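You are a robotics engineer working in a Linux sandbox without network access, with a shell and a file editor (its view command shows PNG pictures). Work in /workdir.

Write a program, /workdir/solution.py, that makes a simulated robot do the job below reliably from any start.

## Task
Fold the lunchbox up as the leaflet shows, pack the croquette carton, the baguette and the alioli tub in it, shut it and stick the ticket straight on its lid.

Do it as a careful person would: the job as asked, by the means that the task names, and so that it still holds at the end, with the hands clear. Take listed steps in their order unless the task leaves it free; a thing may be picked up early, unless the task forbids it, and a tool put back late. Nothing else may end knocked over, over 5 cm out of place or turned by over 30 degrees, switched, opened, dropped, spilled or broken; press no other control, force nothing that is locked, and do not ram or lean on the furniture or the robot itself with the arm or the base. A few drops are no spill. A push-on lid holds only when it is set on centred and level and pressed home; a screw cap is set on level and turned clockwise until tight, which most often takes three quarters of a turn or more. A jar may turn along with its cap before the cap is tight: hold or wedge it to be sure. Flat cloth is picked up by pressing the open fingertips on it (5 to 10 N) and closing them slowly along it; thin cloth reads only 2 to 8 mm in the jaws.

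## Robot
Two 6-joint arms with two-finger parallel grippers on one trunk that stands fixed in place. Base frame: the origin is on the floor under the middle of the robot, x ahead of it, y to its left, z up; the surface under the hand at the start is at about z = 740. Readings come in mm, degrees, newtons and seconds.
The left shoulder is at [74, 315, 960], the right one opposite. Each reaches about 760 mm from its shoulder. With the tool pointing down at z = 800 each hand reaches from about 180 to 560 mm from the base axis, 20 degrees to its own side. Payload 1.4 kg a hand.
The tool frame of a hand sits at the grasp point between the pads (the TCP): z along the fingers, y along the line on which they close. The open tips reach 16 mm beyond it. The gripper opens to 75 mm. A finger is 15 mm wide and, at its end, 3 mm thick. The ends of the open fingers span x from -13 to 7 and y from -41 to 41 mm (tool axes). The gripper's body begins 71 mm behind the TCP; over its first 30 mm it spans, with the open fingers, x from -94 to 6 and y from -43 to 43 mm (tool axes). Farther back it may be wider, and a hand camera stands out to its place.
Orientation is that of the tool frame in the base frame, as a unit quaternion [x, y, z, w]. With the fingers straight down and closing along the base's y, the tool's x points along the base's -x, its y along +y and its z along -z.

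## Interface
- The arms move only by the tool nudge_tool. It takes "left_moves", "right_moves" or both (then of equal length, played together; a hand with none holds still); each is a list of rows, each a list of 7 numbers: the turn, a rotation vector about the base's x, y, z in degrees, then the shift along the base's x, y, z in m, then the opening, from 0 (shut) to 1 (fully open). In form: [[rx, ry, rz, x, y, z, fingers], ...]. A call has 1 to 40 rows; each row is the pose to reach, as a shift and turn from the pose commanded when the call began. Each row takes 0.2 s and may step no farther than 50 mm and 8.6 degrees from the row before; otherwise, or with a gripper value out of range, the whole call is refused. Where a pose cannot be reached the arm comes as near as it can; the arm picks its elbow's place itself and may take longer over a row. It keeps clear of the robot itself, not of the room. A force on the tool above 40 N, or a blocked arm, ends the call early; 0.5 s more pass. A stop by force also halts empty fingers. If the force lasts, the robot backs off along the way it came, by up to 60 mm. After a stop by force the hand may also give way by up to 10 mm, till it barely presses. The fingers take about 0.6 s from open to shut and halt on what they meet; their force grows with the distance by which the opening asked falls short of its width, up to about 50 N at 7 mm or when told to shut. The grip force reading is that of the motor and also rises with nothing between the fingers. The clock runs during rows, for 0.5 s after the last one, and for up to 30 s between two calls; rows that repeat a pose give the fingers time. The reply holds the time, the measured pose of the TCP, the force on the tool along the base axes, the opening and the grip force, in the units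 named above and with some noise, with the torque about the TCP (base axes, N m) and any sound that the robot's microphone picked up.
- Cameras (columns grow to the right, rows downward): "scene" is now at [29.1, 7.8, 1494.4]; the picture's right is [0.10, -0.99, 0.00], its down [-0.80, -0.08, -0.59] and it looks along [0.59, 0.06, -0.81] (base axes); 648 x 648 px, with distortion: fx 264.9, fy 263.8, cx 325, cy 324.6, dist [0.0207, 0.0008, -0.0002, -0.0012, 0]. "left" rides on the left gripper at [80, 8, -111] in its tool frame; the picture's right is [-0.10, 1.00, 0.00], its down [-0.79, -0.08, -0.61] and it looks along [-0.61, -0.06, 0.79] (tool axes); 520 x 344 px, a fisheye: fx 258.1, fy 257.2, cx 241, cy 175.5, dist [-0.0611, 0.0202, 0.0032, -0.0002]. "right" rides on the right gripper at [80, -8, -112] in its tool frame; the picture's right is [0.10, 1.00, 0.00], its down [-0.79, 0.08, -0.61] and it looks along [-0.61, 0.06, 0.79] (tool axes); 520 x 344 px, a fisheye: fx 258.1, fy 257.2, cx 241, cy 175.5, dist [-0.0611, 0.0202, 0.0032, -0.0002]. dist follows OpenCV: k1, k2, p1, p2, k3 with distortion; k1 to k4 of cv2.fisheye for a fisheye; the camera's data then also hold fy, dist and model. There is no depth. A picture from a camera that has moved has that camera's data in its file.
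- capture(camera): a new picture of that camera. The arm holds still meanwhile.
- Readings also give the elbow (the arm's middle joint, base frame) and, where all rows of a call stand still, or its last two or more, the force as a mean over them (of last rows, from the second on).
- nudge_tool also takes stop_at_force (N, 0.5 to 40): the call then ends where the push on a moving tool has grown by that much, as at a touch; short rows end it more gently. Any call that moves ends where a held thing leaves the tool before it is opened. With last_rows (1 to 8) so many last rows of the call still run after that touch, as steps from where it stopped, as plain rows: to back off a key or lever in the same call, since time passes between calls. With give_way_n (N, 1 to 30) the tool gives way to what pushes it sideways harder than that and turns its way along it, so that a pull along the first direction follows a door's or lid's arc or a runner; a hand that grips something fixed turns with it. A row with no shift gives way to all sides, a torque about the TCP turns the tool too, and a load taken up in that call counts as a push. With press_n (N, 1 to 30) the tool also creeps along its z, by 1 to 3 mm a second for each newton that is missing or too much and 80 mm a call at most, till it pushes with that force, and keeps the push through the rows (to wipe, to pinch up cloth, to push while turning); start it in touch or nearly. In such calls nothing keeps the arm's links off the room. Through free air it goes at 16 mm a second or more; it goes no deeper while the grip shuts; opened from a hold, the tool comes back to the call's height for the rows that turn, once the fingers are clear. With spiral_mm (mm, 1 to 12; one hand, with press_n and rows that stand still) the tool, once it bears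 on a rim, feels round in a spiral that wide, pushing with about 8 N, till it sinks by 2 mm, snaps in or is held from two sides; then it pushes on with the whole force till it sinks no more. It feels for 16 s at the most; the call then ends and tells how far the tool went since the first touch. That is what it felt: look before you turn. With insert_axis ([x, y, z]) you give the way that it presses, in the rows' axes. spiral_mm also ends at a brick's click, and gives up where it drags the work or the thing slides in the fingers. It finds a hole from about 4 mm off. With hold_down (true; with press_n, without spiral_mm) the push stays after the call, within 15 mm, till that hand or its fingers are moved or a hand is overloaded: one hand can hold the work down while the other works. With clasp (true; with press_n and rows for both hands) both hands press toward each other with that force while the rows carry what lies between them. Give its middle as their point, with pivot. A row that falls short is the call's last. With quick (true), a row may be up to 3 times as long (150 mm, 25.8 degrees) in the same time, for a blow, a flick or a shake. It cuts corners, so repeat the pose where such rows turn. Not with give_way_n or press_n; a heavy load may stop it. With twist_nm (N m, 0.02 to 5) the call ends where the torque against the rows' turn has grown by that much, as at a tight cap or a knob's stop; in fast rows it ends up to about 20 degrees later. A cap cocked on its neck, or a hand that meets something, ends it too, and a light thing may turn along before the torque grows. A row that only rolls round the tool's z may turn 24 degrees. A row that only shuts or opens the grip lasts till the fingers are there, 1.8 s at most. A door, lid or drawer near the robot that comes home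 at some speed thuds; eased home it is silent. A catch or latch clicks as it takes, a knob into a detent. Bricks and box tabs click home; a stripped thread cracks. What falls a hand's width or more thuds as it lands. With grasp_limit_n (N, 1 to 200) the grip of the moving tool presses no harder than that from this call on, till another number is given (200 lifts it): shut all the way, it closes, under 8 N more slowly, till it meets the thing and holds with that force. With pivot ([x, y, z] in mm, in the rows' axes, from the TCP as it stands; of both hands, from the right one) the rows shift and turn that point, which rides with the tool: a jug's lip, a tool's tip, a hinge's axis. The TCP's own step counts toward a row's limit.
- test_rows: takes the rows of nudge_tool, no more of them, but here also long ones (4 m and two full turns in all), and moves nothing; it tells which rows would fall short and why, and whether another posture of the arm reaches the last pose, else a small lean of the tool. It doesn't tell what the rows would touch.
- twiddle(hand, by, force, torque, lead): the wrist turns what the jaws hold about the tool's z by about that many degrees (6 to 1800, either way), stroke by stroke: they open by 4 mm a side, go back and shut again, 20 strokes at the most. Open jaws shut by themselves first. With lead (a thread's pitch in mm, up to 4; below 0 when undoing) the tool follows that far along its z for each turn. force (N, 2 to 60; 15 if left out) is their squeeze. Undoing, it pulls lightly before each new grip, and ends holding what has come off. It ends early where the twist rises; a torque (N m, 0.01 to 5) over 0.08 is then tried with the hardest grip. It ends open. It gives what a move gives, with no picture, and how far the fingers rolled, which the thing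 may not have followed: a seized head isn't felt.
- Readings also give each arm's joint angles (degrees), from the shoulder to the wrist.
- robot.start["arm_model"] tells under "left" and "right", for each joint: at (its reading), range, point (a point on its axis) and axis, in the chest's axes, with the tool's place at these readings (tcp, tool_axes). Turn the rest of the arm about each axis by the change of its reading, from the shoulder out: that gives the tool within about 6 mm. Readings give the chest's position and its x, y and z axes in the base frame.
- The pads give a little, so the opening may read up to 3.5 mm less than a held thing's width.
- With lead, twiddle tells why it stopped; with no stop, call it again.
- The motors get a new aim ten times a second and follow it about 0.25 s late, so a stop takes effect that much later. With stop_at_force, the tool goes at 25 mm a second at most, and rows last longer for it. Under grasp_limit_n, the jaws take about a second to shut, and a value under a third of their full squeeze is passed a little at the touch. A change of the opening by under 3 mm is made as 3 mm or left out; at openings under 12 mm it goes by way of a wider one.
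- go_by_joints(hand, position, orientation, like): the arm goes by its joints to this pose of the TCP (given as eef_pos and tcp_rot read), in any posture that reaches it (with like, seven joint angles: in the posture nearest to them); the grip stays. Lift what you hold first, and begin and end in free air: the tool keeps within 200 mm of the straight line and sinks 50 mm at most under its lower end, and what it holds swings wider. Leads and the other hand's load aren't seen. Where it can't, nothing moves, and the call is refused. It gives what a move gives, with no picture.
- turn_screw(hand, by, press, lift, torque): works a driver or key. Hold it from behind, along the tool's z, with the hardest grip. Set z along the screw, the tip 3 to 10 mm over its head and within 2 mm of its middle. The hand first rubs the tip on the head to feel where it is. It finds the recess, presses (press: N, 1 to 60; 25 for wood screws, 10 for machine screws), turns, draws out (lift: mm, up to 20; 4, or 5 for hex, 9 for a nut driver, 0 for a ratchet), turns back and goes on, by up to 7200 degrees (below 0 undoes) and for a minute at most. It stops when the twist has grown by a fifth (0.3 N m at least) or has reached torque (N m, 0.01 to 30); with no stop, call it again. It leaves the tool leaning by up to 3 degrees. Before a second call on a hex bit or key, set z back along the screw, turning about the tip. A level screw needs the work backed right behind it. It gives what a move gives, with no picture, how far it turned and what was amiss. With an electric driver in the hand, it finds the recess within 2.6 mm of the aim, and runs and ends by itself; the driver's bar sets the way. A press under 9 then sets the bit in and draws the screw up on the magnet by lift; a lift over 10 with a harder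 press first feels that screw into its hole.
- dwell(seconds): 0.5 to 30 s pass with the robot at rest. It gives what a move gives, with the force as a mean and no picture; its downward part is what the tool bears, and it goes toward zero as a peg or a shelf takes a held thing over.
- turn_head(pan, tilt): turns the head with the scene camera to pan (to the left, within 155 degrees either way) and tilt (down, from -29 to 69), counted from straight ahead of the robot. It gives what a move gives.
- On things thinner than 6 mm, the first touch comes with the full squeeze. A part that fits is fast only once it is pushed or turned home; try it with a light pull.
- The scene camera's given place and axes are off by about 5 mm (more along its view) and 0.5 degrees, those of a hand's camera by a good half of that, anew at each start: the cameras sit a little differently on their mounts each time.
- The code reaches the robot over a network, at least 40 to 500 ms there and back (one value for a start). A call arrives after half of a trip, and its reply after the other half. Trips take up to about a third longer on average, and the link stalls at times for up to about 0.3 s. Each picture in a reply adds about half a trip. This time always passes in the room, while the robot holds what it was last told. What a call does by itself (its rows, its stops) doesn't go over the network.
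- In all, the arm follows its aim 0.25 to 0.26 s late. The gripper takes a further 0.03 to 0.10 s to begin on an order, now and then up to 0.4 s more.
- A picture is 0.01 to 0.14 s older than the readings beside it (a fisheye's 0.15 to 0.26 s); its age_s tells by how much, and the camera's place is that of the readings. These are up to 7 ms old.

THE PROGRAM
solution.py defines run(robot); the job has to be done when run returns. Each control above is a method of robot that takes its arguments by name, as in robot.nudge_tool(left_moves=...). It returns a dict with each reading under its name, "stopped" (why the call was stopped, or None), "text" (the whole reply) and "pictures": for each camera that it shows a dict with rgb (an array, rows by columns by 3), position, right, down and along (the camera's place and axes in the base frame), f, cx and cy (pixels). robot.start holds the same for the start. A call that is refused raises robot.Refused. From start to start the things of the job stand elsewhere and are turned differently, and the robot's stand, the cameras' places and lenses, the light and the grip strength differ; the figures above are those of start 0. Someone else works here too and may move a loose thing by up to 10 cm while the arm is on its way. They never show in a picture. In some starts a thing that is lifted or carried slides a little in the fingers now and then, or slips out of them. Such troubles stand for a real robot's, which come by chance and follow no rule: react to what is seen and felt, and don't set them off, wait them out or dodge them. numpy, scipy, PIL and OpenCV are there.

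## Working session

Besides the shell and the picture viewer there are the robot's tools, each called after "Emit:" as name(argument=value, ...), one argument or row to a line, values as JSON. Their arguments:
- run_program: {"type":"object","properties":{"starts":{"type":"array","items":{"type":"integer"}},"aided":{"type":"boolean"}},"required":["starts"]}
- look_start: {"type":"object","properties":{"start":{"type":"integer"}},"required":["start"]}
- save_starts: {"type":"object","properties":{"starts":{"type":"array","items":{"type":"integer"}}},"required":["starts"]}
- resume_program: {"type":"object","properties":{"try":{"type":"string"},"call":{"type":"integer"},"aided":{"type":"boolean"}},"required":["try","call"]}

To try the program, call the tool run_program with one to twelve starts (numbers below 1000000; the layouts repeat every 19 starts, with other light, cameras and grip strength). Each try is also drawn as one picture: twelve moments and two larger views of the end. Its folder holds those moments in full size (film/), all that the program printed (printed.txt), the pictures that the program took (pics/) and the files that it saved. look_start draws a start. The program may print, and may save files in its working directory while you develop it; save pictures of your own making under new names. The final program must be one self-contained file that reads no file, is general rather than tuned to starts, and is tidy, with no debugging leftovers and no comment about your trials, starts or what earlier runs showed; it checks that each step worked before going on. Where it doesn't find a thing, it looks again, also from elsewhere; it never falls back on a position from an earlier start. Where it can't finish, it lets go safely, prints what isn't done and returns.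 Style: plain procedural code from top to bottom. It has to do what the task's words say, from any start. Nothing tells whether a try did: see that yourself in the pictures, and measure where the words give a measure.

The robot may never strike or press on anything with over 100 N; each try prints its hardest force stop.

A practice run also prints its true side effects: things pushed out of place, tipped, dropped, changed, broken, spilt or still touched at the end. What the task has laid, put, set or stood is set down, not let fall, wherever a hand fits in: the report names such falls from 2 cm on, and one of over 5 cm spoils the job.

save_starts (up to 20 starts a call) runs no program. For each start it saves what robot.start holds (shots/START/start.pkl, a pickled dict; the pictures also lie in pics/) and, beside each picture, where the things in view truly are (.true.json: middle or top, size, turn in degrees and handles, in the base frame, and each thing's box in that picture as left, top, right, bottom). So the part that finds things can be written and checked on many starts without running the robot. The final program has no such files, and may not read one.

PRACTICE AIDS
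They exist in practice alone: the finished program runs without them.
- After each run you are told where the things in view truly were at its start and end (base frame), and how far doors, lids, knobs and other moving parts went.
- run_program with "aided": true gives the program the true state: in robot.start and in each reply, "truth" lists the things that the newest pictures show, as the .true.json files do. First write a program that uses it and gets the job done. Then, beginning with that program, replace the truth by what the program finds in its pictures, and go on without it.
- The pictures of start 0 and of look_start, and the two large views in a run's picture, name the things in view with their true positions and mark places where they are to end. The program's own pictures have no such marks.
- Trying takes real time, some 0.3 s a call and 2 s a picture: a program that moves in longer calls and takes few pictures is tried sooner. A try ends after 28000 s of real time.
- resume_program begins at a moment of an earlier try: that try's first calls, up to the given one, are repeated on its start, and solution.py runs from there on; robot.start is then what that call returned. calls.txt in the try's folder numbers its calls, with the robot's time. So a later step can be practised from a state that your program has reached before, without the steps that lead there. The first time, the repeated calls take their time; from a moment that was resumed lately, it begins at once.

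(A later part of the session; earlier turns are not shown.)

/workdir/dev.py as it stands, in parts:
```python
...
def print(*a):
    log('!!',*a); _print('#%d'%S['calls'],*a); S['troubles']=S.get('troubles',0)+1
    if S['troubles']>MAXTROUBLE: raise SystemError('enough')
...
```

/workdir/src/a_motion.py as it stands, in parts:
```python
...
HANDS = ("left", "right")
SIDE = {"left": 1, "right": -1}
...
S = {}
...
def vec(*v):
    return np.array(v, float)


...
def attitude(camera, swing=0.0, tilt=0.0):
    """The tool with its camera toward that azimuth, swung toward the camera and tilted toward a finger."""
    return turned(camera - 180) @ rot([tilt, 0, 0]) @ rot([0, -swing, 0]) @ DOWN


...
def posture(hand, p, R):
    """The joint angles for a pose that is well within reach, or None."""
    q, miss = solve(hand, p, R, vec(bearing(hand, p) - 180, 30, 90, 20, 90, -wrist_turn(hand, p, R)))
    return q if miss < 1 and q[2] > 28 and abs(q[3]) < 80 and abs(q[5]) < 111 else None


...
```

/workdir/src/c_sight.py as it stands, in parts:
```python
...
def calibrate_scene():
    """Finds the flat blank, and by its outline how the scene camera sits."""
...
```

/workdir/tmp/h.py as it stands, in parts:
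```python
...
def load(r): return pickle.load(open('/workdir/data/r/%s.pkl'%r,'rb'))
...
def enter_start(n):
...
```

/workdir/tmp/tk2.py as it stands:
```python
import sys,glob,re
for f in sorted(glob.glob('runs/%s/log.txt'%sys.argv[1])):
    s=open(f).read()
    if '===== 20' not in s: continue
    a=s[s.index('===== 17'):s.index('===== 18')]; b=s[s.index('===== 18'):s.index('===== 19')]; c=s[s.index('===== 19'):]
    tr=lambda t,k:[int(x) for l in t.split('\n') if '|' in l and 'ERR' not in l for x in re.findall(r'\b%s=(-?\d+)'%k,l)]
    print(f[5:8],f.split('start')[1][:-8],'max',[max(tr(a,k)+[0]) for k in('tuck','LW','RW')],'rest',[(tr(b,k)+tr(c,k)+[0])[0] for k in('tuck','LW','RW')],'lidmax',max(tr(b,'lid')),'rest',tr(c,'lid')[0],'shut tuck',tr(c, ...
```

View /workdir/tmp/a.png

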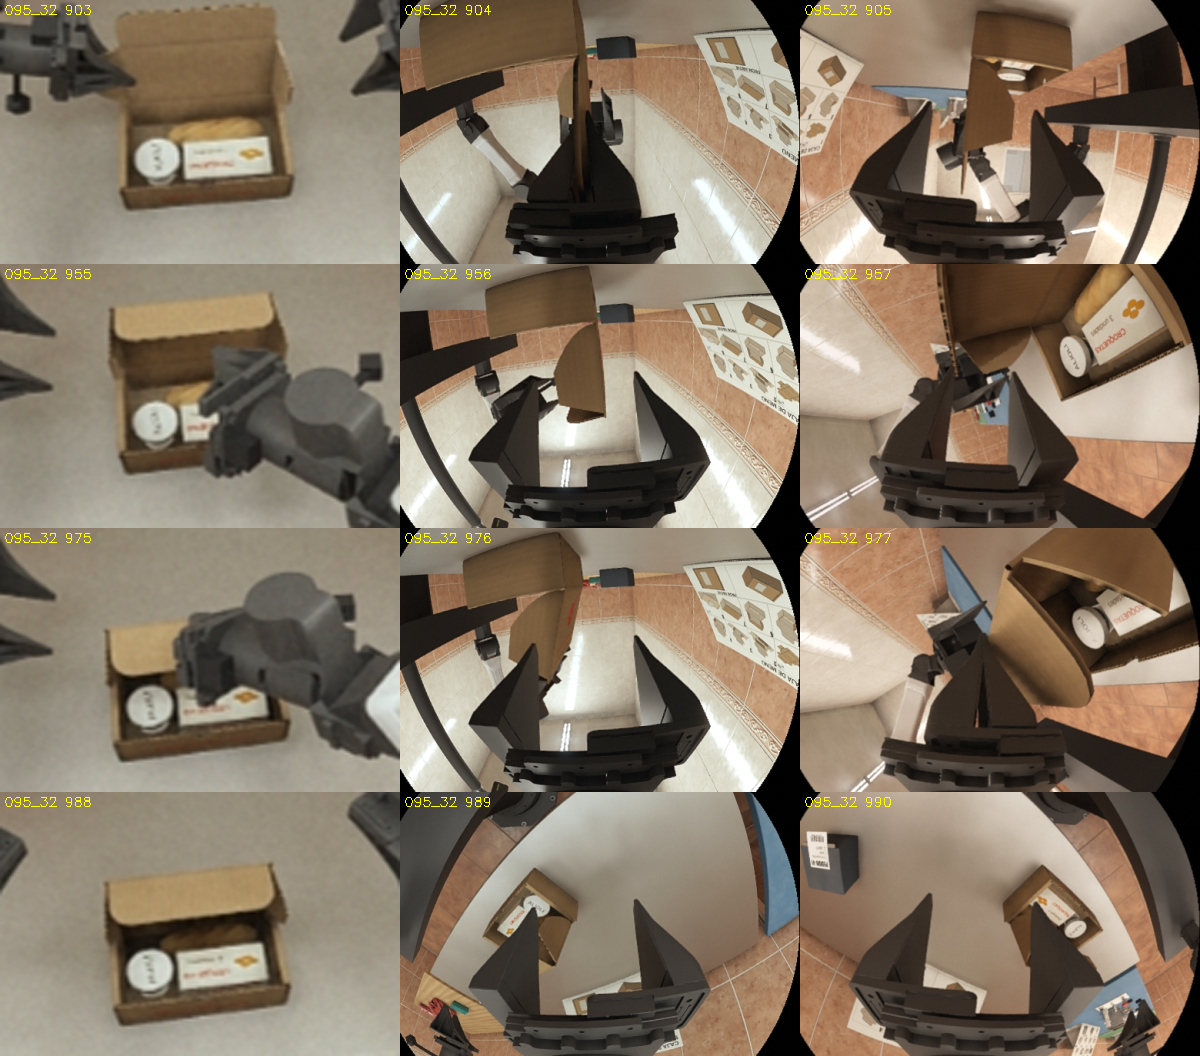

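```bash
cd /workdir && for r in 094_start21 094_start24 094_start25 089_start38 089_start43; do echo $r; awk '/===== 19/{f=1} /===== 20/{f=0} f' runs/$r/log.txt | grep -E "astride|lid [0-9]" | sed -E 's/ +/ /g; s/ t[0-9]+//; s/(LT|RT|LI|RI)=[0-9]+ ?//g; s/#[0-9]+ //' | cut -c1-150 | head -7; done
```

```text
094_start21
 astride r [-31 -9 128] e [-3.7 -4.3 -2.3] r1 F [-1 1 2] g 69.9 | [0.1 0.3 0.2] LW=88 lid=48 RW=88 tuck=77
 lid 49 r [-26 -6 112] e [-2. -1.2 0.8] r0 F [-3 -3 0] g 55.9 | [1.3 0.8 0.3] LW=88 lid=50 RW=88 tuck=94
 lid 54 r [-20 -4 104] e [3.2 1.2 1. ] r0 F [0 1 2] g 48.1 | [11.1 2.4 0.3] LW=88 lid=57 RW=88 tuck=101
 lid 59 r [-22 -5 97] e [ 3.2 -0.4 1.3] r0 F [1 1 1] g 46.4 | [13.7 2.1 0.6] LW=88 lid=62 RW=88 tuck=101
 lid 64 r [-26 -4 93] e [4.2 1. 2.7] r0 F [1 1 2] g 42.4 | [13.5 1.9 0.5] LW=88 lid=64 RW=88 tuck=104
 lid 70 r [-44 -8 79] e [-6.4 -2.8 -6.7] r2 F [2 3 0] g 38.2 | [ 4.4 -1.7 -2.7] LW=89 lid=75 RW=89 tuck=101
 lid 73 r [-59 -6 83] e [ 0.1 -0.7 0.2] r1 F [-1 -2 0] g 65.8 | [ 4.4 -1.7 -2.7] LW=89 lid=76 RW=89 tuck=101
094_start24
 astride r [-24 -6 134] e [-1.1 -0.9 -1.4] r0 F [-1 0 2] g 70.0 | [ 0.1 -0.7 0.4] LW=88 lid=45 RW=88 tuck=79
 lid 46 r [-20 -6 117] e [ 1.5 -0.9 0.8] r1 F [-3 -1 0] g 56.3 | [ 1.3 -0.6 0.2] LW=88 lid=48 RW=88 tuck=97
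 lid 54 r [-20 -5 103] e [ 3. -0.3 -0. ] r0 F [1 2 0] g 48.4 | [10.9 0.4 0.4] LW=88 lid=57 RW=88 tuck=103
 lid 59 r [-25 -4 96] e [0.5 0.6 0.4] r1 F [0 1 0] g 46.5 | [11.1 0.4 0.4] LW=88 lid=61 RW=88 tuck=103
 lid 64 r [-28 -4 92] e [2. 0.7 1.2] r0 F [1 1 1] g 42.6 | [10.9 0.4 0.4] LW=88 lid=64 RW=88 tuck=105
 lid 70 r [-42 -8 80] e [-4.5 -2.6 -5.9] r2 F [3 2 1] g 37.8 | [ 5.1 -2. -1.2] LW=89 lid=74 RW=89 tuck=102
 lid 73 r [-62 -6 81] e [-3.2 -1.4 -1.6] r0 F [-1 -1 0] g 66.1 | [ 4.9 -2.2 -1.2] LW=89 lid=73 RW=89 tuck=102
094_start25
 astride r [-30 -8 131] e [-4.3 -2.6 -0.6] r1 F [0 0 2] g 70.3 | [ 0.4 -0.2 0.1] LW=88 lid=45 RW=88 tuck=80
 lid 48 r [-21 -6 116] e [ 2.7 -1.5 3. ] r1 F [-1 0 1] g 56.4 | [ 2. 0.2 -0.2] LW=88 lid=47 RW=88 tuck=101
 lid 54 r [-22 -3 102] e [ 1.1 2.1 -0.6] r1 F [1 2 1] g 48.5 | [ 7.2 1.6 -0.2] LW=88 lid=57 RW=88 tuck=108
 lid 59 r [-24 -3 96] e [1.4 2.1 1.1] r1 F [1 0 0] g 45.1 | [ 8.6 2.2 -0.1] LW=88 lid=60 RW=88 tuck=111
 lid 64 r [-29 -3 91] e [1. 1.9 0.6] r0 F [2 2 0] g 43.4 | [ 7.2 1.4 -0.3] LW=88 lid=64 RW=88 tuck=111
 lid 70 r [-42 -7 80] e [-4.9 -1.9 -5.9] r2 F [1 1 3] g 38.6 | [ 2.4 -1.6 -1.1] LW=89 lid=74 RW=89 tuck=103
 lid 73 r [-63 -8 81] e [-3.3 -2.7 -2. ] r0 F [-1 -1 0] g 66.0 | [ 1.8 -1.6 -1.2] LW=89 lid=74 RW=89 tuck=102
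089_start38
 astride r [-26 -6 134] e [-2.7 -1. -1.4] r1 F [0 1 1] g 69.8 | [-0.5 0.2 0.2] LW=88 lid=42 RW=88 tuck=82
 lid 46 r [-19 -5 118] e [2.5 0.1 1.6] r2 F [-2 -2 0] g 55.9 | [ 0.6 0.2 -0.1] LW=88 lid=45 RW=88 tuck=101
 lid 54 r [-22 -6 101] e [ 1.4 -0.9 -2.3] r1 F [0 2 0] g 49.1 | [3.5 0.2 0.2] LW=88 lid=57 RW=88 tuck=110
 lid 59 r [-27 -5 94] e [-0.7 0.4 -1.9] r1 F [2 1 2] g 49.1 | [3.5 0.2 0.2] LW=88 lid=61 RW=88 tuck=110
 lid 64 r [-29 -4 91] e [1.2 0.6 0.2] r1 F [1 3 1] g 44.3 | [3.5 0.2 0.2] LW=88 lid=64 RW=88 tuck=113
 lid 70 r [-37 -6 83] e [ 0.3 -0.9 -2.5] r1 F [2 2 1] g 38.7 | [-2.3 -1.9 -0.7] LW=89 lid=70 RW=89 tuck=118
 lid 73 r [-63 -5 83] e [-3.3 0.1 0.4] r0 F [0 0 2] g 65.8 | [-8.9 -3.5 -1.7] LW=89 lid=70 RW=89 tuck=104
089_start43
 astride r [-32 -7 126] e [-5.5 -1.9 -5. ] r2 F [-1 1 1] g 69.9 | [0.7 0.5 0.2] LW=90 lid=46 RW=88 tuck=79
 lid 49 r [-24 -8 113] e [-0.3 -2.8 1.4] r1 F [-3 -1 1] g 55.9 | [1.4 0.5 0.2] LW=90 lid=49 RW=88 tuck=97
 lid 54 r [-20 -4 102] e [ 3.2 1. -1.3] r1 F [1 1 1] g 49.1 | [9.7 2.5 0.2] LW=90 lid=57 RW=88 tuck=105
 lid 59 r [-24 -4 94] e [ 1.9 1. -1.3] r1 F [1 2 1] g 49.3 | [10.2 2.5 0.1] LW=90 lid=62 RW=88 tuck=104
 lid 64 r [-27 -4 89] e [ 3. 0.8 -1.8] r1 F [1 1 0] g 43.2 | [10.2 2.5 0.1] LW=90 lid=66 RW=88 tuck=108
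 lid 70 r [-38 -6 80] e [-0.1 -0.5 -5.5] r2 F [1 1 2] g 37.1 | [ 7. 1.5 -0.1] LW=90 lid=74 RW=89 tuck=103
 lid 73 r [-60 -8 81] e [-0.8 -2.7 -2.1] r1 F [ 0 -1 1] g 66.6 | [ 6. 1.4 -0.2] LW=90 lid=73 RW=89 tuck=102
```

```bash
cd /workdir && python3 mk.py --last 19 --trouble 2
```

```text
(no output)
```

Emit:
run_program(
  starts=[30,32,33],
  aided=true,
)

```text
start 30: the program ran to its end; ended at 1386 s after 940 calls; force stops 1, the hardest at 40 N; side effects: none; picture: runs/096_start30/film.png
truly, at the start (base frame, mm): lunchbox middle [245.0, -22.0, 741.0], turned -99.0 degrees; croquette carton middle [585.0, 176.0, 756.0], turned -87.0 degrees; lunchbox inside top [249.0, -22.0, 743.0], turned -99.0 degrees; baguette middle [432.0, 222.0, 755.0], turned -143.0 degrees; alioli tub middle [680.0, 321.0, 762.0], turned -172.0 degrees; ticket middle [513.0, -351.0, 815.0], turned -51.0 degrees; lunchbox left inner wall middle [276.0, 180.0, 741.0], turned to 0.0 degrees (shut 90.0, open 0.0); lunchbox left wall top middle [271.0, 146.0, 741.0], turned to 0.0 degrees (shut 90.0, open 0.0); lunchbox left back ear middle [355.0, 90.0, 741.0], turned to 0.0 degrees (shut 90.0, open 0.0); lunchbox left outer wall middle [266.0, 112.0, 741.0], turned to 0.0 degrees (shut 90.0, open 0.0); lunchbox right outer wall middle [225.0, -155.0, 741.0], turned to 0.0 degrees (shut 90.0, open 0.0); lunchbox left lid wing middle [446.0, 64.0, 741.0], turned to 0.0 degrees (shut 90.0, open 0.0); lunchbox right back ear middle [317.0, -162.0, 741.0], turned to 0.0 degrees (shut 90.0, open 0.0); lunchbox back wall middle [337.0, -36.0, 741.0], turned to -0.0 degrees (shut 90.0, open 0.0); lunchbox left front ear middle [174.0, 118.0, 741.0], turned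 to -0.0 degrees (shut 90.0, open 0.0); lunchbox right wall top middle [220.0, -190.0, 741.0], turned to 0.0 degrees (shut 90.0, open 0.0)
truly, at the end (base frame, mm): ticket middle [513.0, -351.0, 815.0], turned -51.0 degrees; lunchbox right wall top middle [402.0, -100.0, 804.0], turned to 93.0 degrees (shut 90.0, open 0.0); lunchbox left wall top middle [402.0, 100.0, 804.0], turned to 92.8 degrees (shut 90.0, open 0.0); lunchbox right lid wing middle [402.0, -93.0, 779.0], turned to 89.0 degrees (shut 90.0, open 0.0); lunchbox right outer wall middle [402.0, -104.0, 773.0], turned to 89.6 degrees (shut 90.0, open 0.0); lunchbox left lid wing middle [402.0, 92.0, 779.0], turned to 89.0 degrees (shut 90.0, open 0.0); lunchbox left outer wall middle [402.0, 103.0, 773.0], turned to 89.6 degrees (shut 90.0, open 0.0); lunchbox right inner wall middle [402.0, -97.0, 773.0], turned to 86.4 degrees (shut 90.0, open 0.0); lunchbox left inner wall middle [402.0, 96.0, 773.0], turned to 86.5 degrees (shut 90.0, open 0.0); lunchbox lid middle [402.0, 0.0, 802.0], turned to 91.0 degrees (shut 90.0, open 0.0); lunchbox front wall middle [340.0, 0.0, 773.0], turned to 89.2 degrees (shut 90.0, open 0.0); lunchbox back wall middle [463.0, 0.0, 773.0], turned to 91.2 degrees (shut 90.0, open 0.0); label feeder middle [546.0, -324.0, 777.0], turned -51.0 degrees; leaflet middle [767.0, -78.0, 873.0], turned -91.0 degrees
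truly, parts that move: lunchbox left inner wall turns from 90 (shut) to 0 (open) degrees: 0 at the start, 0 to 103.3 on the way, 86.5 at the end; lunchbox left wall top turns from 90 (shut) to 0 (open) degrees: 0 at the start, 0 to 98.6 on the way, 92.8 at the end; lunchbox left back ear turns from 90 (shut) to 0 (open) degrees: 0 at the start, 0 to 172 on the way, 90 at the end; lunchbox left outer wall turns from 90 (shut) to 0 (open) degrees: 0 at the start, 0 to 90.4 on the way, 89.6 at the end; lunchbox right outer wall turns from 90 (shut) to 0 (open) degrees: 0 at the start, 0 to 90.4 on the way, 89.6 at the end; lunchbox left lid wing turns from 90 (shut) to 0 (open) degrees: 0 at the start, -1.8 to 149.2 on the way, 89 at the end; lunchbox right back ear turns from 90 (shut) to 0 (open) degrees: 0 at the start, 0 to 172 on the way, 89.5 at the end; lunchbox back wall turns from 90 (shut) to 0 (open) degrees: -0 at the start, -0 to 91.2 on the way, 91.2 at the end
#128 make room: the croquette carton has moved
END last step 20

start 32: the program ran to its end; ended at 1137 s after 894 calls; force stops 1, the hardest at 40 N; side effects: none; picture: runs/096_start32/film.png
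truly, at the start (base frame, mm): lunchbox middle [439.0, -112.0, 741.0], turned -116.0 degrees; croquette carton middle [623.0, 165.0, 756.0], turned -178.0 degrees; lunchbox inside top [443.0, -114.0, 743.0], turned -116.0 degrees; baguette middle [639.0, 89.0, 755.0], turned 174.0 degrees; alioli tub middle [430.0, 330.0, 762.0], turned 98.0 degrees; ticket middle [528.0, -492.0, 815.0], turned -66.0 degrees; lunchbox right front ear middle [300.0, -185.0, 741.0], turned to -0.0 degrees (shut 90.0, open 0.0); lunchbox right outer wall middle [379.0, -233.0, 741.0], turned to 0.0 degrees (shut 90.0, open 0.0); lunchbox right wall top middle [364.0, -264.0, 741.0], turned to 0.0 degrees (shut 90.0, open 0.0); lunchbox right inner wall middle [348.0, -295.0, 741.0], turned to 0.0 degrees (shut 90.0, open 0.0); lunchbox front wall middle [356.0, -71.0, 741.0], turned to 0.0 degrees (shut 90.0, open 0.0); lunchbox right back ear middle [465.0, -267.0, 741.0], turned to 0.0 degrees (shut 90.0, open 0.0); lunchbox back wall middle [523.0, -154.0, 741.0], turned to -0.0 degrees (shut 90.0, open 0.0); lunchbox left front ear middle [414.0, 43.0, 741.0], turned to -0.0 degrees (shut 90.0, open 0.0); lunchbox right lid wing middle [554.0, -298.0, 741.0], turned to 0.0 degrees (shut 90.0, open 0.0); lunchbox left outer wall middle [499.0, 9.0, 741.0], turned to 0.0 degrees (shut 90.0, open 0.0)
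truly, at the end (base frame, mm): lunchbox right wall top middle [411.0, -99.0, 804.0], turned to 93.0 degrees (shut 90.0, open 0.0); lunchbox left wall top middle [406.0, 101.0, 804.0], turned to 92.8 degrees (shut 90.0, open 0.0); lunchbox right lid wing middle [411.0, -92.0, 779.0], turned to 89.0 degrees (shut 90.0, open 0.0); lunchbox right outer wall middle [411.0, -103.0, 773.0], turned to 89.6 degrees (shut 90.0, open 0.0); lunchbox left lid wing middle [406.0, 93.0, 779.0], turned to 89.0 degrees (shut 90.0, open 0.0); lunchbox left outer wall middle [406.0, 104.0, 773.0], turned to 89.6 degrees (shut 90.0, open 0.0); lunchbox right inner wall middle [411.0, -96.0, 773.0], turned to 86.4 degrees (shut 90.0, open 0.0); lunchbox left inner wall middle [406.0, 97.0, 773.0], turned to 86.5 degrees (shut 90.0, open 0.0); lunchbox lid middle [409.0, 1.0, 802.0], turned to 91.1 degrees (shut 90.0, open 0.0); lunchbox front wall middle [346.0, -1.0, 773.0], turned to 89.3 degrees (shut 90.0, open 0.0); label feeder middle [567.0, -474.0, 777.0], turned -66.0 degrees
truly, parts that move: lunchbox right front ear turns from 90 (shut) to 0 (open) degrees: -0 at the start, -0 to 172 on the way, 89.5 at the end; lunchbox right outer wall turns from 90 (shut) to 0 (open) degrees: 0 at the start, 0 to 90.4 on the way, 89.6 at the end; lunchbox right wall top turns from 90 (shut) to 0 (open) degrees: 0 at the start, 0 to 99.7 on the way, 93 at the end; lunchbox right inner wall turns from 90 (shut) to 0 (open) degrees: 0 at the start, 0 to 108.5 on the way, 86.4 at the end; lunchbox front wall turns from 90 (shut) to 0 (open) degrees: 0 at the start, 0 to 125 on the way, 89.3 at the end; lunchbox right back ear turns from 90 (shut) to 0 (open) degrees: 0 at the start, 0 to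 172 on the way, 89.7 at the end; lunchbox back wall turns from 90 (shut) to 0 (open) degrees: -0 at the start, -0 to 91.2 on the way, 91.1 at the end; lunchbox left front ear turns from 90 (shut) to 0 (open) degrees: -0 at the start, -0 to 172 on the way, 89.5 at the end
END last step 20

start 33: the program ran to its end; ended at 1398 s after 866 calls; force stops 0; side effects: none; picture: runs/096_start33/film.png
truly, at the start (base frame, mm): lunchbox middle [315.0, -8.0, 741.0], turned -85.0 degrees; croquette carton middle [628.0, 435.0, 756.0], turned 79.0 degrees; lunchbox inside top [319.0, -7.0, 743.0], turned -85.0 degrees; baguette middle [445.0, 270.0, 755.0], turned -60.0 degrees; alioli tub middle [619.0, 202.0, 762.0], turned 127.0 degrees; ticket middle [523.0, -338.0, 815.0], turned -83.0 degrees; lunchbox left inner wall middle [296.0, 196.0, 741.0], turned to 0.0 degrees (shut 90.0, open 0.0); lunchbox left wall top middle [299.0, 161.0, 741.0], turned to 0.0 degrees (shut 90.0, open 0.0); lunchbox left outer wall middle [303.0, 127.0, 741.0], turned to 0.0 degrees (shut 90.0, open 0.0); lunchbox left back ear middle [395.0, 128.0, 741.0], turned to 0.0 degrees (shut 90.0, open 0.0); lunchbox front wall middle [223.0, -16.0, 741.0], turned to 0.0 degrees (shut 90.0, open 0.0); lunchbox left front ear middle [212.0, 111.0, 741.0], turned to -0.0 degrees (shut 90.0, open 0.0); lunchbox left lid wing middle [489.0, 124.0, 741.0], turned to 0.0 degrees (shut 90.0, open 0.0); lunchbox right front ear middle [236.0, -143.0, 741.0], turned to -0.0 degrees (shut 90.0, open 0.0); lunchbox right outer wall middle [328.0, -142.0, 741.0], turned to 0.0 degrees (shut 90.0, open 0.0); lunchbox right wall top middle [331.0, -177.0, 741.0], turned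 to 0.0 degrees (shut 90.0, open 0.0)
truly, at the end (base frame, mm): ticket middle [523.0, -338.0, 815.0], turned -83.0 degrees; lunchbox right wall top middle [395.0, -101.0, 804.0], turned to 93.2 degrees (shut 90.0, open 0.0); lunchbox left wall top middle [405.0, 99.0, 804.0], turned to 93.3 degrees (shut 90.0, open 0.0); lunchbox right lid wing middle [395.0, -94.0, 779.0], turned to 89.0 degrees (shut 90.0, open 0.0); lunchbox right outer wall middle [395.0, -105.0, 773.0], turned to 89.6 degrees (shut 90.0, open 0.0); lunchbox right inner wall middle [395.0, -98.0, 773.0], turned to 86.2 degrees (shut 90.0, open 0.0); lunchbox left lid wing middle [405.0, 91.0, 779.0], turned to 89.0 degrees (shut 90.0, open 0.0); lunchbox left outer wall middle [406.0, 102.0, 773.0], turned to 89.6 degrees (shut 90.0, open 0.0); lunchbox left inner wall middle [405.0, 95.0, 773.0], turned to 86.0 degrees (shut 90.0, open 0.0); lunchbox lid middle [400.0, -1.0, 802.0], turned to 91.0 degrees (shut 90.0, open 0.0); lunchbox front wall middle [338.0, 2.0, 773.0], turned to 89.2 degrees (shut 90.0, open 0.0); lunchbox tuck flap middle [341.0, 2.0, 772.0], turned to 88.6 degrees (shut 90.0, open 0.0); lunchbox back wall middle [461.0, -5.0, 773.0], turned to 91.2 degrees (shut 90.0, open 0.0); label feeder middle [566.0, -333.0, 777.0], turned -83.0 degrees; leaflet middle [799.0, 42.0, 873.0], turned -93.0 degrees
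truly, parts that move: lunchbox left inner wall turns from 90 (shut) to 0 (open) degrees: 0 at the start, 0 to 108.9 on the way, 86 at the end; lunchbox left wall top turns from 90 (shut) to 0 (open) degrees: 0 at the start, 0 to 98.3 on the way, 93.3 at the end; lunchbox left outer wall turns from 90 (shut) to 0 (open) degrees: 0 at the start, 0 to 90.4 on the way, 89.6 at the end; lunchbox left back ear turns from 90 (shut) to 0 (open) degrees: 0 at the start, 0 to 172 on the way, 89.6 at the end; lunchbox front wall turns from 90 (shut) to 0 (open) degrees: 0 at the start, 0 to 126.5 on the way, 89.2 at the end; lunchbox left front ear turns from 90 (shut) to 0 (open) degrees: -0 at the start, -0 to 172 on the way, 89.5 at the end; lunchbox left lid wing turns from 90 (shut) to 0 (open) degrees: 0 at the start, -1.6 to 148.7 on the way, 89 at the end; lunchbox right front ear turns from 90 (shut) to 0 (open) degrees: -0 at the start, -0 to 172 on the way, 89.5 at the end
#89 make room: something slipped out of the fingers
END last step 20
```

```bash
cd /workdir && python3 tmp/tk2.py '08[89]*' 2>&1 | cut -c1-60 | tr '\n' ';'; echo; for r in runs/094* runs/096*; do awk '/===== 17/{f=1} /===== 18/{f=0} f' $r/log.txt | grep -E "look" | sed -E 's/.*q([0-9.]+)/q\1/; s/ [0-9.]+s$//; s/ERR \[[^]]*\]//; s/(left|right) (top|inner)[-+][0-9]+//g; s/ +/ /g' | tail -n +2 | tr '\n' ';'; echo; done; python3 tmp/lg.py 096_start32 17 14 | cut -c1-120
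cat > tmp/t24.py <<'E'
exec(open('tmp/h.py').read())
import json
def park(*a): pass
enter_start(1000)
for r in sys.argv[1:]:
  for f in sorted(glob.glob('runs/%s/pics/*_scene.png'%r))[1:7]:
    j=json.load(open(f[:-3]+'json')); p={k:(np.array(v) if isinstance(v,list) else v) for k,v in j.items()}; p['rgb']=cv2.imread(f)[:,:,::-1].copy()
    S['robot'].capture=lambda camera: dict(pictures={'scene':p})
    for h in HANDS: S[h]['q']=posture(h,vec(250,SIDE[h]*430,980),attitude(180,5))
    try: calibrate_scene()
    except Trouble as t: print(t)
    print(f[-14:],S['box'],S['scene']['calibration'].round(2).tolist())
E
OMP_NUM_THREADS=1 python3 tmp/t24.py 095_start32 095_start30
```

```text
088 40 max [160, 156, 161] rest [86, 84, 87] lidmax 79 rest ;088 42 max [168, 155, 156] rest [87, 83, 85] lidmax 76 rest ;088 52 max [153, 153, 153] rest [83, 82, 81] lidmax 79 rest ;088 54 max [154, 156, 155] rest [82, 86, 83] lidmax 78 rest ;088 56 max [162, 153, 153] rest [88, 82, 84] lidmax 77 rest ;089 38 max [162, 154, 152] rest [85, 83, 81] lidmax 79 rest ;089 39 max [159, 153, 157] rest [85, 82, 85] lidmax 77 rest ;089 43 max [158, 156, 154] rest [88, 90, 82] lidmax 82 rest ;089 44 max [153, 153, 153] rest [84, 84, 85] lidmax 80 rest ;089 53 max [155, 154, 154] rest [86, 83, 86] lidmax 78 rest ;089 55 max [156, 153, 154] rest [83, 83, 82] lidmax 80 rest ;089 58 max [162, 156, 158] rest [88, 87, 86] lidmax 78 rest ;089 62 max [156, 157, 154] rest [83, 85, 82] lidmax 78 rest ;
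q0.93 LI=87 LT=93 lid=2 RI=87 RT=93 RW=84 | ;q0.91 LI=87 LT=93 LW=84 RI=87 RT=93 RW=84 tuck=79 | tuck-3;q0.92 LI=87 LT=93 LW=86 RI=87 RT=93 RW=84 tuck=86 | tuck+4;
q0.91 LI=87 LT=93 lid=3 RI=87 RT=93 RW=83 | ;q0.90 LI=87 LT=93 LW=85 RI=87 RT=93 RW=84 tuck=80 | ;q0.91 LI=87 LT=93 LW=86 RI=87 RT=93 RW=85 tuck=78 | ;
q0.92 LI=87 LT=93 RI=87 RT=93 RW=84 | ;q0.91 LI=87 LT=93 LW=83 RI=87 RT=93 RW=84 tuck=80 | ;q0.93 LI=87 LT=93 LW=83 RI=87 RT=93 RW=86 tuck=78 | ;

q0.89 LI=87 LT=93 lid=2 RI=87 RT=93 RW=82 | ;q0.88 LI=87 LT=93 LW=81 RI=87 RT=93 RW=82 tuck=79 | tuck-3;q0.90 LI=87 LT=93 LW=81 RI=87 RT=93 RW=82 tuck=81 | ;
q0.90 LI=87 LT=93 RI=87 RT=93 RW=83 | ;q0.90 LI=87 LT=93 LW=84 RI=87 RT=93 RW=84 tuck=79 | tuck-4;q0.90 LI=87 LT=93 LW=84 RI=87 RT=93 RW=84 tuck=85 | tuck+4;
q0.91 LI=87 LT=93 lid=2 RI=87 RT=93 RW=82 | ;q0.87 LI=87 LT=93 LW=83 RI=87 RT=93 RW=83 tuck=79 | tuck-4;q0.87 LI=87 LT=93 LW=83 RI=87 RT=93 RW=84 tuck=82 | tuck+3;
q0.91 LI=87 LT=93 lid=3 RI=87 RT=93 RW=81 | ;q0.89 LI=87 LT=93 LW=82 RI=87 RT=93 RW=81 tuck=79 | tuck-3;q0.90 LI=87 LT=93 LW=82 RI=87 RT=93 RW=81 tuck=80 | ;
q0.89 LI=87 LT=93 lid=2 RI=87 RT=93 RW=81 | ;q0.91 LI=87 LT=93 LW=85 RI=87 RT=93 RW=82 tuck=80 | tuck-4;q0.91 LI=87 LT=93 LW=84 RI=87 RT=93 RW=83 tuck=80 | ;
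q0.87 LI=87 LT=93 lid=3 RI=87 RT=93 RW=81 | ;q0.92 LI=87 LT=93 LW=82 RI=87 RT=93 RW=82 tuck=80 | tuck-3;q0.90 LI=87 LT=93 LW=83 RI=87 RT=93 RW=82 tuck=80 | ;
q0.87 LI=87 LT=93 lid=2 RI=87 RT=93 RW=84 | ;q0.88 LI=87 LT=93 LW=84 RI=87 RT=93 RW=84 tuck=79 | tuck-3;q0.85 LI=87 LT=93 LW=84 RI=87 RT=93 RW=85 tuck=83 | ;
## 096_start32
===== 17 fold the lid's flaps #746
look e69 #752 [404,-4,1] q0.93 | ERR [0,-2,0] LI87 LT93 RI87 RT93
in box bag[32,-8] y1 z18 t0 cro[-14,-27] y-0 z19 t0 ali[-14,65] y-84 z25 t0
gripped #763 l [63,79,110]e[1,0,0] r0F[-1,-1,0] g 2.1 | [0,2,0] RI.
wing 0 #772 r [66,-123,131]e[2,-1,-1] r0F[3,0,0] g 0.0 | [0,2,0] RW6
wing 25 #774 r [51,-121,131]e[0,-1,-1] r1F[3,-1,0] g 0.0 | [-1,3,-2] RI86 RW16
wing 50 #776 r [49,-116,131]e[1,-2,-1] r1F[3,-4,0] g 17.7 | [-3,3,-2] LW3 RW35
wing 75 #779 r [52,-99,133]e[-1,3,1] r1F[0,-2,-1] g 44.4 | [-2,2,-2] RW81
wing 100 #781 r [52,-85,134]e[0,3,2] r1F[0,-3,0] g 44.4 | [-2,2,-1] RW109
wing 125 #783 r [56,-74,134]e[5,-1,2] r1F[0,-2,1] g 37.8 | [-1,1,-1] RW136
wing 148 #785 r [53,-66,131]e[0,-4,-1] r1F[-2,-3,0] g 22.8 | [0,1,0] RW147 LW.
opened #787 r [36,-67,131]e[0,-1,-1] r0F[4,-1,0] g 75.0 | [0,1,0] RW81
look e70 #792 [404,-4,2] q0.87 | ERR [0,-1,0] lid3
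in box bag[32,-8] y1 z18 t0 cro[-15,-27] y-0 z19 t0 ali[-14,65] y-84 z25 t0
/002_scene.png [ 443.4 -114.4  -27. ] [-0.44, -0.11, 0.07, 0.02, 0.16, 2.12]
/039_scene.png [ 445.7 -115.6  -27.1] [-0.29, -0.08, 0.05, -0.0, 0.25, 2.84]
/048_scene.png [ 444.2 -114.7  -27. ] [-0.4, -0.11, 0.07, 0.0, 0.18, 2.05]
/051_scene.png [ 444.7 -116.1  -27. ] [-0.35, -0.01, 0.0, -0.0, 0.16, 1.85]
/090_scene.png [ 444.9 -117.3  -26.9] [-0.33, 0.05, -0.03, -0.01, 0.25, 2.81]
/099_scene.png [ 445.5 -115.5  -27. ] [-0.32, -0.07, 0.05, 0.02, 0.19, 2.14]
/002_scene.png [258.7 -21.5  -8.9] [-0.35, -0.01, 0.0, -0.01, -0.15, -2.13]
/039_scene.png [257.7 -21.7  -8.8] [-0.41, 0.03, -0.01, -0.01, -0.11, -1.55]
/076_scene.png [258.3 -22.2  -8.8] [-0.37, 0.05, -0.02, -0.01, -0.15, -2.19]
/078_scene.png [257.8 -21.3  -8.9] [-0.41, -0.0, 0.0, -0.01, -0.12, -1.72]
/079_scene.png [258.1 -21.6  -8.8] [-0.38, 0.02, -0.01, -0.01, -0.12, -1.73]
the flat lunchbox was not found
1008_scene.png [531.9 -60.7  32.2] [0.05, -0.04, 0.02, -0.02, -0.03, -1.15]
```

```bash
cd /workdir && wc -l src/*.py && cat src/f_lid.py
```

```text
  416 src/a_motion.py
  118 src/b_model.py
  205 src/c_sight.py
  219 src/c_track.py
  466 src/d_tray.py
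  273 src/e_pack.py
  183 src/f_lid.py
   84 src/g_ticket.py
  128 src/h_run.py
 2092 total


# ---------------------------------------------------------------- the lid

def lid_lean():
    """How far the lid leans forward from upright."""
    return fold("back") + fold("lid") - 90


def beside_lid(hand, out, forward, gap, **options):
    """A way for a hand that comes from the side, with its front fingertip so far ahead of the lid."""
    height, swing = {"left": (110, 74), "right": (132, 56)}[hand]
    u = 62 - (height - 64.5) * sin(lid_lean()) - forward + gap / 2
    return way(at(u, SIDE[hand] * out, height), held(180 - 90 * SIDE[hand], swing), gap, **options)


def come_beside_lid(hand, w):
    if norm(goal_pose(hand)[0] - w["p"]) > 75:
        go(hand, *travel(hand, w["p"] + 40 * UP, held(180 - 90 * SIDE[hand], 35), w["gap"]), squeeze=200)
    go(hand, w)


def clamp_lid():
    come_beside_lid("left", beside_lid("left", 175, 20, 40))
    look("lid")
    go("left", beside_lid("left", 165, 20, 40))
    settle("left")
    go("left", beside_lid("left", 79, 20, 40, speed=70))
    settle("left")
    grip_card("left")


def leave_lid(hand):
    relax(hand)
    out = abs(in_box(tip_pose(hand)[0])[1])
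    go(hand, beside_lid(hand, out, 18, 30, rows=2), beside_lid(hand, out, 64, 75, rows=4))
    probe("opened", hand)
    go(hand, beside_lid(hand, 110, 64, 75, speed=60), beside_lid(hand, 175, 50, 75, speed=100))


def fold_wing(hand):
    def on_wing(angle, radius, gap, push):
        S["folds"][hand + " wing"] = angle
        return beside_lid(hand, 91.7 + radius * cos(angle) + 2 * sin(angle), radius * sin(angle) - 2 * cos(angle), gap,
                          force=-push * along(cos(angle), SIDE[hand] * sin(angle), 0), lever=-SIDE[hand] * gap / 2, speed=45)

    come_beside_lid(hand, beside_lid(hand, 175, -22, 0))
    go(hand, beside_lid(hand, 122, -22, 0, speed=80))
    settle(hand)
    for place in ((0, 30, 0, 0.5), (25, 31, 0, 2), (50, 32, 18, 2.5), (75, 33, 44, 2.5), (100, 34, 46, 2.5),
                  (125, 35, 38, 2.5), (148, 36, 22.5, 1.2)):
        follow(hand, on_wing(*place), braced=True, limit=2.5)
        probe("wing %d" % place[0], hand)
    brace(OTHER[hand], at(0, 0, 0))
    S["folds"][hand + " wing"] = 82
    leave_lid(hand)
    look(hand + " wing")


def on_tuck(knee, angle, radius, gap=0.0, lean=None, push=0.0, press=0.0, moment=0.0, rows=1):
    """A way for the right hand's upper fingertip on the outside of the tuck flap, whose crease is at u = knee."""
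    S["folds"]["tuck"] = angle
    lean = angle if lean is None else lean
    p = at(knee - radius * sin(angle) - gap / 2 * cos(lean), 10, 184.5 + radius * cos(angle) - gap / 2 * sin(lean))
    force = along(-push * cos(angle), 0, -push * sin(angle) - press)
    return way(p, held(270, 42, -lean), gap, force, along(0, -moment, 0), -gap / 2, 60, rows)


def crease_tuck():
    """Folds the tuck flap while the left hand holds the lid, and ends with the flap in the right hand."""
    p, R = tip_pose("left")
    p, normal = in_box(p), R[:, 1] @ turned(S["box"][2])
    knee = p[0] - normal[1:] @ (vec(10, 184.5) - p[1:]) / normal[0]
    rest = min(fold("tuck"), 70)
    w = on_tuck(knee, rest, 17)
    go("right", way(at(45, -190, 215), held(270, 45), 45), way(w["p"] + along(0, -100, 20), w["R"]), way(w["p"], speed=80))
    settle("right")
    grip_card("right")
    brace("left", w["p"], torque=along(0, 0.15, 0))
    go("right", *[on_tuck(knee, angle, 17, moment=0.27) for angle in (15, 40, 62, 80) if angle > rest])
    probe("rolled", "right")
    brace("left", w["p"])
    go("right", on_tuck(knee, 45, 20, 0, 50), on_tuck(knee, 40, 30, 30, 60), on_tuck(knee, 45, 41, 30, 70))
    for angle, push in ((70, 3.5), (95, 6), (115, 6), (130, 6), (142, 6)):
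        follow("right", on_tuck(knee, angle, 41, 30, 76, push), limit=2.5, braced=True)
        probe("push %d" % angle, "right")
    brace("left", w["p"])
    go("right", on_tuck(knee, 125, 41, 30, 76, 2), on_tuck(knee, 95, 41, 36, 76), on_tuck(knee, 85, 24, 40, 77),
       on_tuck(knee, 79, 22, rows=4), on_tuck(knee, 79, 22, press=9, rows=2))
    probe("handle", "right")


def crease_lid_flaps():
    clamp_lid()
    for _ in range(2):
        if fold("right wing") < 68:
            fold_wing("right")
    crease_tuck()
    leave_lid("left")
    for _ in range(2):
        if fold("left wing") < 68:
            fold_wing("left")
    relax("right")
    p = tip_pose("right")[0] - 8 * UP
    go("right", way(p, held(270, 42, -72), 41, rows=4), way(p + along(-55, -30, 0), held(270, 42, -66), speed=80))
    S["folds"]["tuck"] = 85
    look("lid", "tuck", "left wing", "right wing")


def on_knee(lean, press, clear=0.0, speed=50, rows=1):
    """A way for the back of the right hand's lower finger on the crease between lid and tuck flap."""
    S["folds"]["lid"] = lean
    p = at(80 - 121 * sin(lean), 0, 63.5 + 120 * cos(lean) + clear + np.interp(lean, (73, 90), (0, 5)))
    return way(p, held(270, 42, -52), 0, along(-0.44 * press * max(0, 1 - lean / 25), 0, -press), speed=speed, rows=rows)


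def crease_lid():
    start = lid_lean()
    w = on_knee(start, 0, 25, 120)
    go("right", *travel("right", above(at(-30, -40, 0), 245), w["R"], 0, 100), w, on_knee(start, 0, 8))
    settle("right")
    go("right", on_knee(start, 0, speed=20), on_knee(start, 5, rows=2))
    for lean, press in ((12, 5), (25, 4.5), (40, 4), (60, 3), (81, 3.5)):
        if lean > start:
            follow("right", on_knee(lean, press), limit=2, stride=20)
            probe("lid %d" % lean, "right")
    go("right", on_knee(60, 0.5), on_knee(45, 0, 20))
    look("lid")


def astride_knee(lean, tuck, radius=42.0, gap=None, tilt=None):
    """A way for the right hand with one fingertip on the tuck flap and the other on the lid."""
    S["folds"].update(lid=lean, tuck=tuck)
    knee = vec(62 - 120 * sin(lean), -5, 64.5 + 120 * cos(lean))
    off_lid, off_flap = (vec(cos(angle), 0, sin(angle)) for angle in (lean, lean + tuck))
    tip = knee + radius * vec(-sin(lean + tuck), 0, cos(lean + tuck)) + 1.5 * off_flap
    tilt = max(0, lean + tuck / 2 - 90) if tilt is None else tilt
    gap = gap or (1.5 + (knee - tip) @ off_lid) / cos(lean - tilt)
    force = -max(0, lean - 45) / 10 * off_lid - max(0, tuck - 88) / 12 * off_flap
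    return way(at(*tip + gap / 2 * vec(cos(tilt), 0, sin(tilt))), held(270, 18, -tilt), gap, along(*force), speed=50)


def on_lid(lean, press, rows=1):
    """A way for the right hand's back fingertip on the outside of the lid."""
    S["folds"].update(lid=lean, tuck=90)
    p = at(62 - 95 * sin(lean) + 2 * cos(lean) - 33 * cos(20), -5, 64.5 + 95 * cos(lean) + 2 * sin(lean) - 33 * sin(20))
    return way(p, held(270, 15, -20), 66, -press * UP, lever=-33, speed=45, rows=rows)


def watch_lid():
    """Looks at the lid from low down on both sides, after it has had time to creep open."""
    move({hand: [*travel(hand, at(-10, SIDE[hand] * 150, 170), held(180 - 75 * SIDE[hand], 35), 75),
                 way(at(-10, SIDE[hand] * 130, 135), held(180 - 75 * SIDE[hand], 52))] for hand in HANDS})
    take(S["robot"].dwell(seconds=8))
    look("lid")


def press_lid(*leans):
    for lean in leans:
        follow("right", on_lid(lean, 3), limit=3)
        probe("lid %d" % lean, "right")
    go("right", on_lid(90, 8), on_lid(90, 8, 3), on_lid(90, 15), on_lid(90, 15, 3))
    probe("pressed", "right")
    go("right", on_lid(90, 3, 3), way(rows=4), way(goal_pose("right")[0] + 30 * UP, speed=30), way(at(0, -60, 180), held(250, 35)))
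    watch_lid()


def shut_lid():
    """Steers the tuck flap in behind the front wall, unless it is in already, and presses the lid home."""
    park("left")
    start = lid_lean()
    w = on_lid(start, 0) if start > 68 else astride_knee(start, 80, gap=70, tilt=start - 32)
    go("right", *travel("right", w["p"] + along(-15, 0, 50), w["R"], 70, 120), way(w["p"] + along(-8, 0, 25)))
    settle("right")
    go("right", w)
    probe("astride", "right")
    if start > 68:
        press_lid(89)
        return
    for place in ((start + 2, 100), (max(start + 3, 54), 114), (59, 116), (64, 114, 38), (70, 107, 31)):
        follow("right", astride_knee(*place), limit=2)
        probe("lid %d" % place[0], "right")
    press_lid(73, 81, 89)
```

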